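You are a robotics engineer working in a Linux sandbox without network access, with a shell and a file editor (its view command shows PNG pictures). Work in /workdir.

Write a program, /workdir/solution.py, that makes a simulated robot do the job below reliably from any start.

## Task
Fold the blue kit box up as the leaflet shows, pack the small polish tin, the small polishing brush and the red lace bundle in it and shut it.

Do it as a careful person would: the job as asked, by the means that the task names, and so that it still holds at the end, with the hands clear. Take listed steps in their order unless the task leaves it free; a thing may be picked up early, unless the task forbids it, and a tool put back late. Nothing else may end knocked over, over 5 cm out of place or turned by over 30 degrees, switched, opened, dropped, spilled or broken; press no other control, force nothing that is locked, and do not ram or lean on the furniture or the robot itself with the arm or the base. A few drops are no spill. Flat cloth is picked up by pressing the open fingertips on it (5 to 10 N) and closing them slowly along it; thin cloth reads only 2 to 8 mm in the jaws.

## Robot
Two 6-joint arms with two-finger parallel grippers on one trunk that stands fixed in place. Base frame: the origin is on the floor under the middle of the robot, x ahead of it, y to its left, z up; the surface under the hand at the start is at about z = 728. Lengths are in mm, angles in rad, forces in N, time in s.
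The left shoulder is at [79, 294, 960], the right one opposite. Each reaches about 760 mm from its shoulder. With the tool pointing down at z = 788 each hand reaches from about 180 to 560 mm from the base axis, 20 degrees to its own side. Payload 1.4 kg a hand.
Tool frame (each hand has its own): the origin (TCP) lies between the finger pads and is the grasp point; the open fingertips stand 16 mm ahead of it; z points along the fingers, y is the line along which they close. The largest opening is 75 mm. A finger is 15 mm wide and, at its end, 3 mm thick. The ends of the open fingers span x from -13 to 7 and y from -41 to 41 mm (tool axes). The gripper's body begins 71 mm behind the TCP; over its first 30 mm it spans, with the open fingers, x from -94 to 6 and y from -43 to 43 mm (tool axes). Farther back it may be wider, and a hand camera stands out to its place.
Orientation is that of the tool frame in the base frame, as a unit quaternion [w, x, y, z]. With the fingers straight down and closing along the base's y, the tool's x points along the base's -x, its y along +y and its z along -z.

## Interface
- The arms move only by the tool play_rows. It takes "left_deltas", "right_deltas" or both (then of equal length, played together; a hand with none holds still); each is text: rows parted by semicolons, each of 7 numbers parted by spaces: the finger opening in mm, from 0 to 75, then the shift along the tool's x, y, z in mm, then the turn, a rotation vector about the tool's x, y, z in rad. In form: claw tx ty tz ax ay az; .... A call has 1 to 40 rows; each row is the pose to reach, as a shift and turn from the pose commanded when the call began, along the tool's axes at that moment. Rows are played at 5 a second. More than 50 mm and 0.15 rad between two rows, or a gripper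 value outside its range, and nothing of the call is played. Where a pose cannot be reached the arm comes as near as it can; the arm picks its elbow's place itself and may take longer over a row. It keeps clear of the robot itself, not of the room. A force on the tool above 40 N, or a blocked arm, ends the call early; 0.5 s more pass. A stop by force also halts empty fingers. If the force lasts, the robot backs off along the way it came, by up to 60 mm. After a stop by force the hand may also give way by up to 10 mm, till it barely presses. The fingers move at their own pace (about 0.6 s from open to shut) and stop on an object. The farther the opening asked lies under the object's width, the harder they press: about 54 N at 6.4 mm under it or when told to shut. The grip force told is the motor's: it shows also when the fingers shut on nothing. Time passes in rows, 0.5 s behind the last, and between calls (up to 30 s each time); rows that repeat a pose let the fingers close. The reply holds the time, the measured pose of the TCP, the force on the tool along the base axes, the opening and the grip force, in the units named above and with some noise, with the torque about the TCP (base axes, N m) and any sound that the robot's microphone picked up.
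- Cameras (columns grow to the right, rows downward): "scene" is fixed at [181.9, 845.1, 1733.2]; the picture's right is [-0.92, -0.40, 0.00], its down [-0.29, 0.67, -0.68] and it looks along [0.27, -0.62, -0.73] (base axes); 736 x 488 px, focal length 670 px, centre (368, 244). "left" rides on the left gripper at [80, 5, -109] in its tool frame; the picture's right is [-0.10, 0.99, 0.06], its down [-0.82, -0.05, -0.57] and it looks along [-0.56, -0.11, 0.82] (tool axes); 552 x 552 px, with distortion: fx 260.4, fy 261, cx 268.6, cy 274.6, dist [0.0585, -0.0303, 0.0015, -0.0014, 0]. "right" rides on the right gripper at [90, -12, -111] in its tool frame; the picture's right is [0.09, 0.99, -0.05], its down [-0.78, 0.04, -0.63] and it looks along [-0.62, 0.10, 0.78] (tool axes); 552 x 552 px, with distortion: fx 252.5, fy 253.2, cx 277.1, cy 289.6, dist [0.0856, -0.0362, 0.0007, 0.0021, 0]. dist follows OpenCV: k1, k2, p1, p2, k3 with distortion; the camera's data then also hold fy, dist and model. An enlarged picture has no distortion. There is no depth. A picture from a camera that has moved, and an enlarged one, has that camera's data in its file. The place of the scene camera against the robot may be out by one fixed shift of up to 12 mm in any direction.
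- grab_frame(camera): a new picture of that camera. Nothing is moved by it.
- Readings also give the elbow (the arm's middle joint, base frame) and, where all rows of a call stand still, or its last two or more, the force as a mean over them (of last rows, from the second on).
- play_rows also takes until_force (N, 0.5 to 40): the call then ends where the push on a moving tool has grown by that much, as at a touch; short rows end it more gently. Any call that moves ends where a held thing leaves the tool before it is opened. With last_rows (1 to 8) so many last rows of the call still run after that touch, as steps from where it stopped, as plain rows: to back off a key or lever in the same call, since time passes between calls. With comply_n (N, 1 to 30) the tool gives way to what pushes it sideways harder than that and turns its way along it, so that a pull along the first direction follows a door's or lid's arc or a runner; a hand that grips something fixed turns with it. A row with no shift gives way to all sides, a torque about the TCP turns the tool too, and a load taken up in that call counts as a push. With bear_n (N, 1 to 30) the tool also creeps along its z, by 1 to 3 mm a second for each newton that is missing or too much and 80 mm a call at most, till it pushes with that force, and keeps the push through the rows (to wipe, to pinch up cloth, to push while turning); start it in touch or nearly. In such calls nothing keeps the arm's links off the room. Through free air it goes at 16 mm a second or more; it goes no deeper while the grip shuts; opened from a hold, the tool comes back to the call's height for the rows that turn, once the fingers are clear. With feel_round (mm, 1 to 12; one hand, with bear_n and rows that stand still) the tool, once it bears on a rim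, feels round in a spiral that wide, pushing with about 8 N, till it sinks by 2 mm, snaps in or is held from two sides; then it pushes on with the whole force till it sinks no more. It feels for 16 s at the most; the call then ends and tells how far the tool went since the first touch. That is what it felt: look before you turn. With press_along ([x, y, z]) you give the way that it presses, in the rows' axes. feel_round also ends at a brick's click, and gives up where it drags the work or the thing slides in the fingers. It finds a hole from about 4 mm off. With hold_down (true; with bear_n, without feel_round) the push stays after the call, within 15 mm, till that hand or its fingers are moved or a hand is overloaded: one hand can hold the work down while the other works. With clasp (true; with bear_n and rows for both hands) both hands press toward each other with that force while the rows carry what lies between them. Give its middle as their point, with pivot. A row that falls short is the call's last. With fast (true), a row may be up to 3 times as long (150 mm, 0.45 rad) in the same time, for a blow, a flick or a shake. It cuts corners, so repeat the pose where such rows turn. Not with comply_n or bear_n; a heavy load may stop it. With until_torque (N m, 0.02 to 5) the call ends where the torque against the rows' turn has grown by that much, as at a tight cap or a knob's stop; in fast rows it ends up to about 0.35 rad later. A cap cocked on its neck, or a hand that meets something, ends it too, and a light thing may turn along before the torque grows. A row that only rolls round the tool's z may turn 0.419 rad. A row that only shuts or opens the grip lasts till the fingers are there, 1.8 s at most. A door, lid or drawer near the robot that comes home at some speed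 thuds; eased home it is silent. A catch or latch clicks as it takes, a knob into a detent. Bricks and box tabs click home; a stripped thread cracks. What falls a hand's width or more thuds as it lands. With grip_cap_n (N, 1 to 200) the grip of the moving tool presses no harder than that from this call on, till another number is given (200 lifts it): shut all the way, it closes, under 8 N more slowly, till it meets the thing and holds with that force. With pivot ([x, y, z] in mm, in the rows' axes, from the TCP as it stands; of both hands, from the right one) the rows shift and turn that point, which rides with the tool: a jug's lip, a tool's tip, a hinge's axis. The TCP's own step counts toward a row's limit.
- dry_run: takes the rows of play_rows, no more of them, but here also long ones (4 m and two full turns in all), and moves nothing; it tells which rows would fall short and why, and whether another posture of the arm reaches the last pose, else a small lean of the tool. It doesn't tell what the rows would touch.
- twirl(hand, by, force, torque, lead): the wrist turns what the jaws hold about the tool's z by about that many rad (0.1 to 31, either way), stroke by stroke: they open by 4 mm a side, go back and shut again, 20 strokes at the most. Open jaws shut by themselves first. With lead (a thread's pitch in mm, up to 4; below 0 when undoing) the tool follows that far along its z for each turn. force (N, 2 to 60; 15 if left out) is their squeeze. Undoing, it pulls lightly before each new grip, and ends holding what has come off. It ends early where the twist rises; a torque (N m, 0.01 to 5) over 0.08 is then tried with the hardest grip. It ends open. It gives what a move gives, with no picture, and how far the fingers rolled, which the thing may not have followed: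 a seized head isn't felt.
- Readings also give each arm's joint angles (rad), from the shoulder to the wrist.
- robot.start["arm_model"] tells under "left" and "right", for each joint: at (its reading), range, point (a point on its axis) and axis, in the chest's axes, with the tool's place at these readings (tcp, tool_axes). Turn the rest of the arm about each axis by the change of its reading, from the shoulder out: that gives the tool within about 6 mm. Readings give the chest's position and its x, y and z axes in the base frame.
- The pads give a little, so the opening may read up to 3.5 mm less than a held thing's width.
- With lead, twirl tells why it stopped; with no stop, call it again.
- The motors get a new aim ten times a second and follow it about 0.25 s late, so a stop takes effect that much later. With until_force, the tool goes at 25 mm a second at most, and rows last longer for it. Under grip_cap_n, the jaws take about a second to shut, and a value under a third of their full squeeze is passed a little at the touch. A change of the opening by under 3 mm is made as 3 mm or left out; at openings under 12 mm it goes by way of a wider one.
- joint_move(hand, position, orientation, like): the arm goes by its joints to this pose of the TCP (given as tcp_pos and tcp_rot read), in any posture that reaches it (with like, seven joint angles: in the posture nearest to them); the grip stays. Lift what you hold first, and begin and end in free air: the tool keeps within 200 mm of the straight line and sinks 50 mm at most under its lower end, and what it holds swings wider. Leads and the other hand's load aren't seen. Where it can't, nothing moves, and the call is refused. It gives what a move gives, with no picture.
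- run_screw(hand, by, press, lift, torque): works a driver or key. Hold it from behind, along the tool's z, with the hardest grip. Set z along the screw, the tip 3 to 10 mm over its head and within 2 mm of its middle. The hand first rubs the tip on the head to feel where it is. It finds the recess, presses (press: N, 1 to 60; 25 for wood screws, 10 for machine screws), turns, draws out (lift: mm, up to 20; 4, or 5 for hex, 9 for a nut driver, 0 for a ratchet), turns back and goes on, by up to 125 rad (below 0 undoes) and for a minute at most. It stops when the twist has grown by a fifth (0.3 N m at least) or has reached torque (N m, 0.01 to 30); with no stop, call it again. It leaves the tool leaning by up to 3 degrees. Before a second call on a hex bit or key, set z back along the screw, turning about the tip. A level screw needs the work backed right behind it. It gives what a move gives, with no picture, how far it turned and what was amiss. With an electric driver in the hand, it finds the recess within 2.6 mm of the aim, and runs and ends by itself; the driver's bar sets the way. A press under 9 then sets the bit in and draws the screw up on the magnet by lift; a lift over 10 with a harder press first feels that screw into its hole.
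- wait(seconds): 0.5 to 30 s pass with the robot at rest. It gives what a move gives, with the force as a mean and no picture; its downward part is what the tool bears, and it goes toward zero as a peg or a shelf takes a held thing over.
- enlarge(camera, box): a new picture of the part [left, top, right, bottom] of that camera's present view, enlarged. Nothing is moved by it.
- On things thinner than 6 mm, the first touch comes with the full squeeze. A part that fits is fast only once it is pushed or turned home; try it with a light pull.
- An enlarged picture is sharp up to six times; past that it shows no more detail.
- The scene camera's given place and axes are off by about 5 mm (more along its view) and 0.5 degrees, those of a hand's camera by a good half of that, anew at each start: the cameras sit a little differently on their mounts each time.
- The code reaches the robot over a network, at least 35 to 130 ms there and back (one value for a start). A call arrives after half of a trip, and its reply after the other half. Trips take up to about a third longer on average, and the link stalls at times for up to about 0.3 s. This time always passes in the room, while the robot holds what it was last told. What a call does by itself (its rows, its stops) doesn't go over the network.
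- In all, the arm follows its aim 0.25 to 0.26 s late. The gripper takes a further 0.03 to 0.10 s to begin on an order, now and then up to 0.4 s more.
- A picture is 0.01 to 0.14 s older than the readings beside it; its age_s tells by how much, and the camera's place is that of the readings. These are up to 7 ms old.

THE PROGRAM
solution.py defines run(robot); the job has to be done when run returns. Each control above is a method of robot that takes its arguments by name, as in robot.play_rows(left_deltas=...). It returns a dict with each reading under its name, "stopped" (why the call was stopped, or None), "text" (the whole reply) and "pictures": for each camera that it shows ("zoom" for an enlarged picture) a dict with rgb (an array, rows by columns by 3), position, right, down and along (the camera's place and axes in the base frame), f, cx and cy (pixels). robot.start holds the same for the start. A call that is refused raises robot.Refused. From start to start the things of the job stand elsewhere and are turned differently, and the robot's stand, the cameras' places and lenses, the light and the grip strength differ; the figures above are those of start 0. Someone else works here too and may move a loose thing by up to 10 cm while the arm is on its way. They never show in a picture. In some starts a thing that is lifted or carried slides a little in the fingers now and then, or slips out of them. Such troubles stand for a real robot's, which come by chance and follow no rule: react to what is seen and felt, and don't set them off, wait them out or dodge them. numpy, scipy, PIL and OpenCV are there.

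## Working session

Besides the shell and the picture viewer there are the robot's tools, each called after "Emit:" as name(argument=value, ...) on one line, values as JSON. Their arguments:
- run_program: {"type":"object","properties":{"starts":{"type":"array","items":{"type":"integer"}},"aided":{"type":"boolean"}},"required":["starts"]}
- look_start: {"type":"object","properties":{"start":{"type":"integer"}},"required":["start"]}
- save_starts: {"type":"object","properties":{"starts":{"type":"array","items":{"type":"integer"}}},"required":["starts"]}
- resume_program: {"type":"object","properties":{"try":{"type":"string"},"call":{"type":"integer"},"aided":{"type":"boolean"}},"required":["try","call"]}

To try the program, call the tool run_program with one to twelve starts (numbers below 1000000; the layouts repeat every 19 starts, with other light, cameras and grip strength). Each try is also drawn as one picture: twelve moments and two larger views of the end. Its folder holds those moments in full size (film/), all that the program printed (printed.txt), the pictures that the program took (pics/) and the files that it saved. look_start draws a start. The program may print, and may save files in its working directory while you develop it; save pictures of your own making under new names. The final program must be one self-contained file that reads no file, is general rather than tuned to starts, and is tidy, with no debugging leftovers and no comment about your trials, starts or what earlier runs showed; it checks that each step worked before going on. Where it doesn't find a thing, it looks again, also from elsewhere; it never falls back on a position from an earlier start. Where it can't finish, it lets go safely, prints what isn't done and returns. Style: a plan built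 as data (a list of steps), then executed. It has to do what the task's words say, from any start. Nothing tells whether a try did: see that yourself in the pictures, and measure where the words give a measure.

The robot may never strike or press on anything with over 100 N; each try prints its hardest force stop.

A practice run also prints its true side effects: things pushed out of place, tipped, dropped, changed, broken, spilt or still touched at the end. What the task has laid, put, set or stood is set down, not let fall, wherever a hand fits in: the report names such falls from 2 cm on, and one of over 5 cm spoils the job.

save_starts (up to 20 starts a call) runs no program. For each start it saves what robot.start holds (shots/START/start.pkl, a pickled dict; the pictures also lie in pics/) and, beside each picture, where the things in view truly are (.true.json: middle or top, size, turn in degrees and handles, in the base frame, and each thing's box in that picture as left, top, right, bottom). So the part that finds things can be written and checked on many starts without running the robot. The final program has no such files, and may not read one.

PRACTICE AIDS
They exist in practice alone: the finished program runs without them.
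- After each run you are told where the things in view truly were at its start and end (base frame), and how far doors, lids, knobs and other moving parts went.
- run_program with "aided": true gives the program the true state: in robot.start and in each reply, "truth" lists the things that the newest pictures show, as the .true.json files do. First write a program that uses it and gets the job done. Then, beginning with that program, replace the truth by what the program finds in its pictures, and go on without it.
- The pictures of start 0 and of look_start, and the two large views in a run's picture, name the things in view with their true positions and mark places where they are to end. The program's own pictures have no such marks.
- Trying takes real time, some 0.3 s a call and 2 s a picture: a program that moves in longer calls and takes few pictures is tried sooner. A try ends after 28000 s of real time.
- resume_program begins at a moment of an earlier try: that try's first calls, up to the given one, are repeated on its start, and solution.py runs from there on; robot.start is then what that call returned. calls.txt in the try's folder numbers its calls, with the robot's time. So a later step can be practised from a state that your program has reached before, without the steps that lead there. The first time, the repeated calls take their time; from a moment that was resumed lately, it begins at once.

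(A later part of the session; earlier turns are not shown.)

View /workdir/pics/s.png

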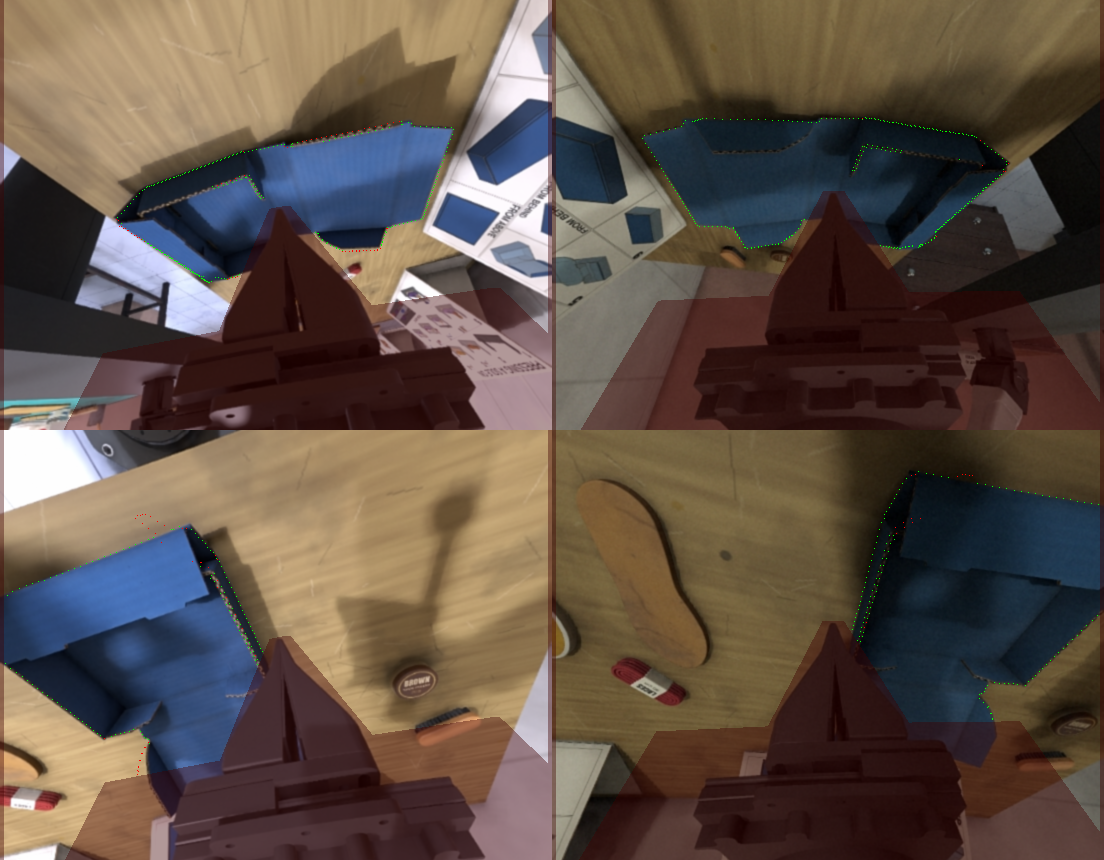

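```bash
cd /workdir; wc -l src/*.py
```

```text
  317 src/a_core.py
  140 src/b_box.py
  302 src/c_view.py
  175 src/d_things.py
  172 src/e_job.py
  154 src/f_carry.py
  172 src/g_prepare.py
  220 src/h_fold.py
   63 src/i_shut.py
   75 src/z_plan.py
 1790 total
```

```bash
cd /workdir; cat src/a_core.py src/b_box.py
```

```text
"""Folds a flat mailer box, packs three shoe-care things in it and shuts it."""
from contextlib import suppress
from dataclasses import dataclass, field, replace
from itertools import product

import cv2
import numpy as np
from scipy.linalg import block_diag
from scipy.spatial.transform import Rotation

LEFT, RIGHT = HANDS = ('left', 'right')
OTHER = {LEFT: RIGHT, RIGHT: LEFT}
SIDE = {LEFT: 1.0, RIGHT: -1.0}
X, Y, Z = np.eye(3)


class Failed(Exception):
    """A step did not have the effect that it should have."""


# ---------------------------------------------------------------- geometry

def vec(*values):
    return np.array(values, float)


def unit(v):
    return np.asarray(v, float) / np.linalg.norm(v)


def exp(turn):
    return cv2.Rodrigues(np.asarray(turn, float))[0]


def log(matrix):
    return Rotation.from_matrix(matrix).as_rotvec()


def rot(axis, degrees):
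    return exp(unit(axis) * np.radians(degrees))


def wrap(degrees):
    return (degrees + 180) % 360 - 180


def limit(v, size):
    return v * min(1.0, size / (np.linalg.norm(v) + 1e-9))


# -------------------------------------------------------------------- arms

TIP = 16.0                                  # from the TCP to the fingertips
WRIST_TO_TIP = vec(44, 0, 166.3 + TIP)
DOWN = np.diag([-1.0, 1.0, -1.0])
STIFFNESS = vec(80, 80, 80, 10, 10, 10) * 1e3               # N mm / rad
FRICTION = vec([6.5, 21, 10, 13, 10, 11], [5.5, 21, 17, 13, 11, 11]) * 1e-3
JOINT_LOW = vec(-2.0, -1.5, 0.38, -1.53, -1.53, -2.05)
JOINT_HIGH = vec(2.0, 2.0, 3.04, 1.53, 1.53, 2.05)

# What parts the readings from the true pose, and the spread of each part.
OFFSET, LASH, SAG, GAIN, MOUNT, LENS = (slice(i, i + 6) for i in range(0, 36, 6))
ERROR_SPREAD = np.r_[[.03] * 6, [.001] * 6, .002, .002, .002, .015, .015, .02, [.012] * 6,
                     8, 8, 8, .008, .008, .008, 2.5, 2.5, 2.5, .005, .005, .005]
ERROR_MEAN = np.r_[[0] * 6, -.0026, -.001, 0, -.0005, -.001, -.001, [0] * 24]


@dataclass
class Goal:
    """Where the point between the fingertips is to be, and what it is to press with."""
    tip: np.ndarray
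    axes: np.ndarray
    gap: float
    force: np.ndarray = field(default_factory=lambda: np.zeros(3))

    @property
    def tcp(self):
        return self.tip - TIP * self.axes[:, 2]

    def steps_to(self, other, step, turn):
        return 1 + int(max(np.linalg.norm(other.tip - self.tip) / step, np.linalg.norm(other.force - self.force) / 2,
                           np.linalg.norm(log(self.axes.T @ other.axes)) / turn))

    def towards(self, other, share):
        return Goal(self.tip + (other.tip - self.tip) * share,
                    self.axes @ exp(log(self.axes.T @ other.axes) * share), other.gap,
                    self.force + (other.force - self.force) * share)

    def shifted(self, by=0):
        return replace(self, tip=self.tip + by, force=np.zeros(3))

    def drawn_back(self, by):
        return self.shifted(-by * self.axes[:, 2])

    def raised_to(self, level):
        return self.shifted(Z * max(0, level - self.tip[2]))


class Arm:
    """One arm's kinematics, its calibration and what it was last told."""

    def __init__(self, name, reply):
        self.name, self.side = name, SIDE[name]
        self.foot = vec(60, 300 * self.side, 960)
        self.error = ERROR_MEAN.copy()
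        self.friction = FRICTION.copy()
        self.sense = np.zeros(6)
        self.read(reply)
        self.command = Goal(*self.forward(self.joints), self.gap)
        self.goal = Goal(*self.pose(), float(np.clip(self.gap, 0, 75)))

    def read(self, reply):
        self.posture = [float(angle) for angle in reply[self.name + '_joint angles']]
        q, s = self.posture, self.side
        self.joints = vec(-s * q[0], q[1], q[3], q[4], s * (q[5] - np.pi / 2), s * q[6])
        self.gap = reply[self.name + '_opening']

    def chain(self, q):
        """A point on each joint's axis, the axes, and the pose of the fingertips."""
        swing = exp(Z * q[0])
        shoulder = self.foot + swing @ vec(20, 0, 0)
        elbow = shoulder + swing @ exp(Y * q[1]) @ vec(0, 0, 264)
        cuff = elbow + swing @ exp(Y * (q[1] + q[2] - np.pi / 2)) @ vec(245, 0, 60)
        pitch = swing @ exp(Y * (q[1] + q[2] + q[3] - np.pi))
        wrist = cuff - 74 * pitch[:, 2]
        axes = pitch @ exp(X * q[4]) @ exp(Z * q[5]) @ DOWN
        return (np.array([self.foot, shoulder, elbow, cuff, wrist, wrist]),
                np.array([Z, swing[:, 1], swing[:, 1], swing[:, 1], pitch[:, 0], -axes[:, 2]]),
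                wrist + axes @ WRIST_TO_TIP, axes)

    def forward(self, q):
        return self.chain(q)[2:]

    def inverse(self, tip, axes):
        wrist = tip - axes @ WRIST_TO_TIP - self.foot
        swing = np.arctan2(wrist[1], wrist[0])
        back = exp(-Z * swing)
        m = back @ axes @ DOWN
        pitch = np.arctan2(m[0, 2], m[2, 2])
        x, _, z = back @ wrist + exp(Y * pitch) @ vec(0, 0, 74) - vec(20, 0, 0)
        upper, fore = 264, np.hypot(245, 60)
        bend = np.arccos(np.clip((x * x + z * z - upper ** 2 - fore ** 2) / (2 * upper * fore), -1, 1))
        lift = np.arctan2(x, z) - np.arctan2(fore * np.sin(bend), upper + fore * np.cos(bend))
        elbow = bend + np.arctan2(60, 245)
        return vec(swing, lift, elbow, pitch + np.pi - lift - elbow,
                   -np.arcsin(np.clip(m[1, 2], -1, 1)), np.arctan2(m[1, 0], m[1, 1]))

    def jacobian(self, q):
        points, directions, tip, _ = self.chain(q)
        return np.cross(directions, tip - points).T

    def causes(self, q, sense):
        """What each joint's misreading grows with: nothing, direction, load and angle."""
        p, directions, _, axes = self.chain(q)
        masses = [(1, 1.47, (p[1] + p[2]) / 2), (2, .98, (p[2] + p[3]) / 2), (3, .47, p[4]),
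                  (4, .4, p[4]), (5, .7, p[4] + axes @ vec(10, 0, 85))]
        load = sum((np.cross(at - p, -.00981 * kg * Z) * directions).sum(1) * (np.arange(6) <= link)
                   for link, kg, at in masses)
        return np.array([np.ones(6), sense, load, q - vec(-.6 * self.side, .6, 1.6, .5, 0, 0)])

    def misreading(self, q, sense):
        return (self.causes(q, sense) * self.error[:24].reshape(4, 6)).sum(0)

    def pose(self, q=None, sense=None):
        """The true pose of the fingertips at these readings (the latest, if none are given)."""
        q, sense = (self.joints, self.sense) if q is None else (q, sense)
        tip, axes = self.forward(q + self.misreading(q, sense))
        shift, turn = self.error[MOUNT][:3], exp(self.error[MOUNT][3:])
        return self.foot + shift + turn @ (tip - self.foot), turn @ axes

    def sensitivity(self, q, sense, point):
        """How a point on the hand shifts and turns with each of the errors."""
        points, directions, _, axes = self.chain(q)
        joints, one, none = np.c_[np.cross(directions, point - points), directions].T, np.eye(3), np.zeros((3, 3))
        return np.hstack([joints * cause for cause in self.causes(q, sense)]
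                         + [np.block([[one, np.cross(one, point - self.foot).T, axes, none], [none, one, none, axes]])])

    def solve(self, goal):
        """The readings at which the fingertips truly are at the goal."""
        shift, turn = self.error[MOUNT][:3], exp(self.error[MOUNT][3:])
        q = self.inverse(self.foot + turn.T @ (goal.tip - self.foot - shift), turn.T @ goal.axes)
        return q - self.misreading(q - self.error[OFFSET], self.sense)

    def strain(self, goal):
        """0 where the goal is reached with ease; grows as joints near their ends or the hand the robot's body."""
        q = self.solve(goal)
        return (100 * np.maximum(np.maximum(q - JOINT_HIGH, JOINT_LOW - q) + (0, 0, .15, .06, .06, .06), 0).sum()
                + max(12 - body_clearance(self.balls(goal)), 0))

    def eased(self, goal):
        """The goal, with the hand leaning back as far as the wrist needs it to."""
        for _ in range(12):
            q = self.solve(goal)
            if q[3] < JOINT_HIGH[3] - .05 and q[2] > JOINT_LOW[2] + .1:
                break
            goal = replace(goal, axes=rot(exp(Z * q[0]) @ Y, -3) @ goal.axes)
        return goal

    def lacking(self):
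        """The force that would take the fingertips the rest of the way to their goal."""
        j = self.jacobian(self.joints)
        return np.linalg.solve(j / STIFFNESS @ j.T, self.goal.tip - self.pose()[0])

    def orders(self, goals):
        """Poses to command so that the soft, sticking joints follow the goals."""
        last, out = self.solve(self.goal), []
        for goal in goals:
            q = self.solve(goal)
            self.sense = np.clip(self.sense + (q - last) / .002, -1, 1)
            last = q = self.solve(goal)
            lead = (self.friction[0] * (1 + self.sense) - self.friction[1] * (1 - self.sense)) / 2
            order = q + lead + goal.force @ self.jacobian(q) / STIFFNESS
            out.append(Goal(*self.forward(np.clip(order, JOINT_LOW, JOINT_HIGH)), goal.gap))
        return out

    def rows(self, orders):
        origin, axes = self.command.tcp, self.command.axes
        return ';'.join(' '.join(f'{v:.5f}' for v in (np.clip(order.gap, 0, 75), *(order.tcp - origin) @ axes, *log(axes.T @ order.axes)))
                        for order in orders)

    def learn_friction(self):
        """After a free move: how far each joint came to rest short of its order."""
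        short = (self.inverse(self.command.tip, self.command.axes) - self.joints) * self.sense
        for j in np.flatnonzero(np.abs(self.sense) == 1):
            way = int(self.sense[j] < 0)
            self.friction[way, j] += .3 * np.clip(short[j] - self.friction[way, j], -.006, .006)

    def balls(self, goal):
        """Spheres (x, y, z, radius) that cover the hand and the forearm."""
        half = goal.gap / 2
        local = [(-44, 0, -131, 35), (-44, 0, -181, 36), (20, 0, -124, 12), (55, 0, -131, 12), (90, 0, -134, 24)]
        for s in (1, -1):
            local += [(-3, s * (half + 2), -8, 8), (-12, s * (half + 4), -31, 14), (-25, s * (half + 4), -61, 22),
                      (-80, s * (half + 6), -76, 14), (-15, s * 30, -91, 25), (-70, s * 30, -91, 25)]
        local = np.array(local)
        p, directions = self.chain(self.inverse(goal.tip, goal.axes))[:2]
        links = [p[4] + 60 * directions[4], (p[3] + p[4]) / 2, *np.linspace(p[3], p[2], 7)]
        return np.r_[np.c_[local[:, :3] @ goal.axes.T + goal.tip, local[:, 3]], np.c_[links, [36] * 9]]


def body_clearance(balls):
    """The room between spheres and the plate that the arms stand on."""
    ahead, off = balls[:, 0] - 170, np.maximum(792 - balls[:, 2], balls[:, 2] - 864)
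    return (np.hypot(np.maximum(ahead, 0), np.maximum(off, 0)) - balls[:, 3]).min()


def clearance(a, b):
    return (np.linalg.norm(a[:, None, :3] - b[None, :, :3], axis=2) - a[:, None, 3] - b[None, :, 3]).min()


def subdivide(starts, paths, step, turn):
    """Cuts the hands' paths into short steps, as many for one hand as for the other."""
    fine = {hand: [starts[hand]] for hand in paths}
    for i in range(max(map(len, paths.values()))):
        legs = {hand: (fine[hand][-1], path[min(i, len(path) - 1)]) for hand, path in paths.items()}
        count = max(a.steps_to(b, step, turn) for a, b in legs.values())
        for hand, (a, b) in legs.items():
            fine[hand] += [a.towards(b, (k + 1) / count) for k in range(count)]
    return {hand: path[1:] for hand, path in fine.items()}


class Rig:
    """Moves both arms in true base-frame coordinates."""

    def __init__(self, robot):
        self.robot = robot
        self.arms = {hand: Arm(hand, robot.start) for hand in HANDS}
        self.clicks = 0

    def read(self, reply):
        for arm in self.arms.values():
            arm.read(reply)
        self.clicks += reply['text'].count('click')
        return reply

    def wait(self, seconds):
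        self.read(self.robot.wait(seconds=seconds))

    def move(self, paths, step=20, turn=.08, hold=1):
        """Takes each hand through its list of goals; the hands keep in step."""
        orders = {}
        for hand, path in subdivide({hand: arm.goal for hand, arm in self.arms.items()}, paths, step, turn).items():
            orders[hand] = self.arms[hand].orders(path)
            orders[hand] += orders[hand][-1:] * hold
            self.arms[hand].goal = path[-1]
        rows = subdivide({hand: arm.command for hand, arm in self.arms.items()}, orders, 46, .145)
        for first in range(0, max(map(len, rows.values())), 40):
            self.play({hand: rows[hand][first:first + 40] for hand in rows})

    def play(self, rows):
        reply = self.read(self.robot.play_rows(**{hand + '_deltas': self.arms[hand].rows(rows[hand]) for hand in rows}))
        short = [line for line in reply['text'].splitlines() if 'out of reach' in line]
        for hand, path in rows.items():
            arm = self.arms[hand]
            arm.command = path[-1]
            if reply['stopped'] or any(line.startswith(hand) for line in short):
                arm.command = Goal(*arm.forward(arm.joints), arm.goal.gap)
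                arm.goal = Goal(*arm.pose(), arm.goal.gap)
        if reply['stopped'] or short:
            raise Failed(f'a move was cut short ({reply["stopped"] or short[0]})')

    def travel(self, goals, level, hold=2):
        """Takes the hands up to a level, across with the wrists turning the way they can, and down to the goals."""
        paths = {}
        for hand, goal in goals.items():
            arm = self.arms[hand]
            start, end = (arm.eased(g.raised_to(level)) for g in (arm.goal, goal))
            postures = np.linspace(arm.inverse(start.tip, start.axes), arm.inverse(end.tip, end.axes), 4)
            paths[hand] = [arm.eased(Goal(tip, arm.forward(q)[1], gap)) for tip, q, gap in
                           zip(np.linspace(start.tip, end.tip, 4), postures, [start.gap] + [end.gap] * 3)] + [goal]
        self.move(paths, step=28, turn=.12, hold=hold)

    def realign(self, hand):
        """After a stop the commanded pose is known only roughly; a joint move sets it afresh."""
        order = self.arms[hand].command
        self.read(self.robot.joint_move(hand=hand, position=order.tcp.tolist(), like=self.arms[hand].posture,
                                        orientation=np.roll(Rotation.from_matrix(order.axes).as_quat(), 1).tolist()))


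# ----------------------------------------------------------- the box's shape
#
# Box frame: the origin is on the table under the middle of the floor, X runs along
# the front wall to the right, Y from the front wall to the lid, and Z is up.

CARD = 3.0
BLANK_MIDDLE = vec(0, 54, 0)


def flipped(outline):
    return [(-x, y) for x, y in reversed(outline)]


def symmetric(half):
    return half + flipped(half)


def cut_blank():
    """For each panel: the panel it hangs on, a point on the crease, its axis, and the convex outline."""
    panels = {
        'floor': (None, (0, 0), X, symmetric([(96.5, -66.5), (96.5, 66.5)])),
        'front wall': ('floor', (0, -66.5), -X, symmetric([(98, -111.5), (98, -66.5)])),
        'wall top': ('front wall', (0, -111.5), -X, symmetric([(94, -118.5), (94, -111.5)])),
        'inner wall': ('wall top', (0, -118.5), -X, symmetric([(90.3, -160.6), (94, -118.5)])),
        'back wall': ('floor', (0, 66.5), X, symmetric([(96.5, 66.5), (96.5, 111.5)])),
        'lid': ('back wall', (0, 111.5), X, symmetric([(92.3, 111.5), (92.3, 234.5)])),
        'flap': ('lid', (0, 234.5), X, symmetric([(87, 234.5), (76, 270.8)]))}
    for hand, drawn in (RIGHT, list), (LEFT, flipped):
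        s, side = -SIDE[hand], hand + ' side'
        panels.update({
            side: ('floor', (96.5 * s, 0), -s * Y, drawn([(96.5, -63.5), (141.5, -63.5), (141.5, 63.5), (96.5, 63.5)])),
            hand + ' front ear': (side, (0, -63.2), -X, drawn(
                [(99.6, -121.3), (129.5, -121.3), (139.7, -102), (139.7, -63.2), (99.6, -63.2)])),
            hand + ' back ear': (side, (0, 63.2), X, drawn(
                [(99.6, 63.2), (139.7, 63.2), (139.7, 96), (129.5, 115.3), (99.6, 115.3)])),
            hand + ' wing': ('lid', (92.3 * s, 0), -s * Y, drawn(
                [(92.3, 118), (98, 119.5), (104, 123), (110, 128.5), (116, 136), (129, 159), (129, 213.5),
                 (92.3, 227.5)])),
            hand + ' tab': ('inner wall', (0, -160.6), -X, drawn([(36, -160.6), (38, -163.6), (68, -163.6), (70, -160.6)]))})
    return panels


class Panel:
    """One rigid piece of the blank, with points spread along the rims of its two faces."""

    def __init__(self, parent, point, axis, outline):
        self.parent, self.point, self.axis = parent, vec(*point, CARD / 2), axis
        corners = np.c_[outline, np.zeros(len(outline))]
        runs = np.roll(corners, -1, 0) - corners
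        self.corners = np.r_[corners, corners + CARD * Z]
        self.normals = np.array([np.cross(unit(run), Z) for run in runs])
        self.bounds = (self.normals * corners).sum(1)
        rim = [(corner + run * (k + .5) / count + z * Z, unit(run))
               for corner, run in zip(corners, runs) for count in [int(np.linalg.norm(run) / 5)]
               for k in range(count) for z in (0, CARD)]
        self.rim, self.tangents = map(np.array, zip(*rim))

    def covers(self, points):
        return (points @ self.normals.T <= self.bounds).all(-1)


PANELS = {name: Panel(*data) for name, data in cut_blank().items()}
CREASES = [name for name in PANELS if name != 'floor' and not name.endswith('tab')]
ON_CREASE = {name: np.any([other.covers(panel.rim + .5 * np.cross(panel.tangents, Z)) for key, other in PANELS.items()
                           if key == panel.parent or other.parent == name], 0) for name, panel in PANELS.items()}


def lineage(name):
    """The creases that move a panel."""
    return [] if name == 'floor' else lineage(PANELS[name].parent) + [name]


class Box:
    """Where the box stands and how far each crease is folded, in degrees."""

    def __init__(self, origin, yaw, angles=None):
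        self.origin, self.yaw = np.array(origin, float), yaw
        self.angles = dict(angles or dict.fromkeys(CREASES, 0.0))

    @property
    def axes(self):
        return rot(Z, self.yaw)

    @property
    def middle(self):
        return self.origin + self.axes @ BLANK_MIDDLE

    def spread(self, points):
        """Points on the table, from the box frame to the base frame."""
        return points @ self.axes[:2, :2].T + self.origin[:2]

    def is_near(self, other, shift, turn):
        return np.linalg.norm((self.origin - other.origin)[:2]) < shift and abs(wrap(self.yaw - other.yaw)) < turn

    def with_middle(self, middle, yaw):
        return Box(middle - rot(Z, yaw) @ BLANK_MIDDLE, wrap(yaw), self.angles)

    def frames(self):
        """For each panel the turn and the shift that take it from the drawing to the base frame."""
        frames = {None: (self.axes, self.origin)}
        for name, panel in PANELS.items():
            turn, shift = frames[panel.parent]
            fold = rot(panel.axis, self.angles.get(name, 0))
            frames[name] = turn @ fold, shift + turn @ (panel.point - fold @ panel.point)
        del frames[None]
        return frames

    def solids(self):
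        return [PANELS[name].corners @ turn.T + shift for name, (turn, shift) in self.frames().items()]

    def cast(self, eye, targets):
        """How far toward each target the card is first met (1 is there), and whether on a blue face."""
        nearest, blue = np.full(targets.shape[:-1], np.inf), np.zeros(targets.shape[:-1], bool)
        for name, (turn, shift) in self.frames().items():
            start, rays = (eye - shift) @ turn, (targets - eye) @ turn
            for z in (0, CARD):
                far = (z - start[2]) / (rays[..., 2] + 1e-12)
                hit = PANELS[name].covers(start + rays * far[..., None]) & (far > 0) & (far < nearest)
                nearest[hit], blue[hit] = far[hit], (z > 0) == (start[2] > 0)
        return nearest, blue

    def edges(self, view, names=PANELS):
        """Where a view should show blue end: points, the way out of the blue in the picture, and panels."""
        frames, eye = self.frames(), view.camera()[0]
        points = np.concatenate([PANELS[n].rim @ frames[n][0].T + frames[n][1] for n in names])
        tangents = np.concatenate([PANELS[n].tangents @ frames[n][0].T for n in names])
        creased = np.concatenate([ON_CREASE[n] for n in names])
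        owners = np.concatenate([[n] * len(PANELS[n].rim) for n in names])
        across = np.cross(tangents, points - eye)
        across *= (np.linalg.norm(points - eye, axis=1) / np.linalg.norm(across, axis=1) / view.focal[0])[:, None]
        nearest, blue = self.cast(eye, points + vec(-2.2, -.7, 0, .7, 2.2)[:, None, None] * across)
        blue |= creased & (np.abs(nearest - 1) < .02)
        bare = np.where(creased, np.isinf(nearest), ~blue)
        sign = (blue[:2].all(0) & bare[3:].all(0)) * 1.0 - (blue[3:].all(0) & bare[:2].all(0))
        pixels = view.project(points)
        keep = (sign != 0) & (nearest[2] > .99) & (sample(view.free, pixels) > .99)
        out = (view.project(points + sign[:, None] * across) - pixels)[keep]
        return points[keep], out / np.linalg.norm(out, axis=1)[:, None], owners[keep]
```

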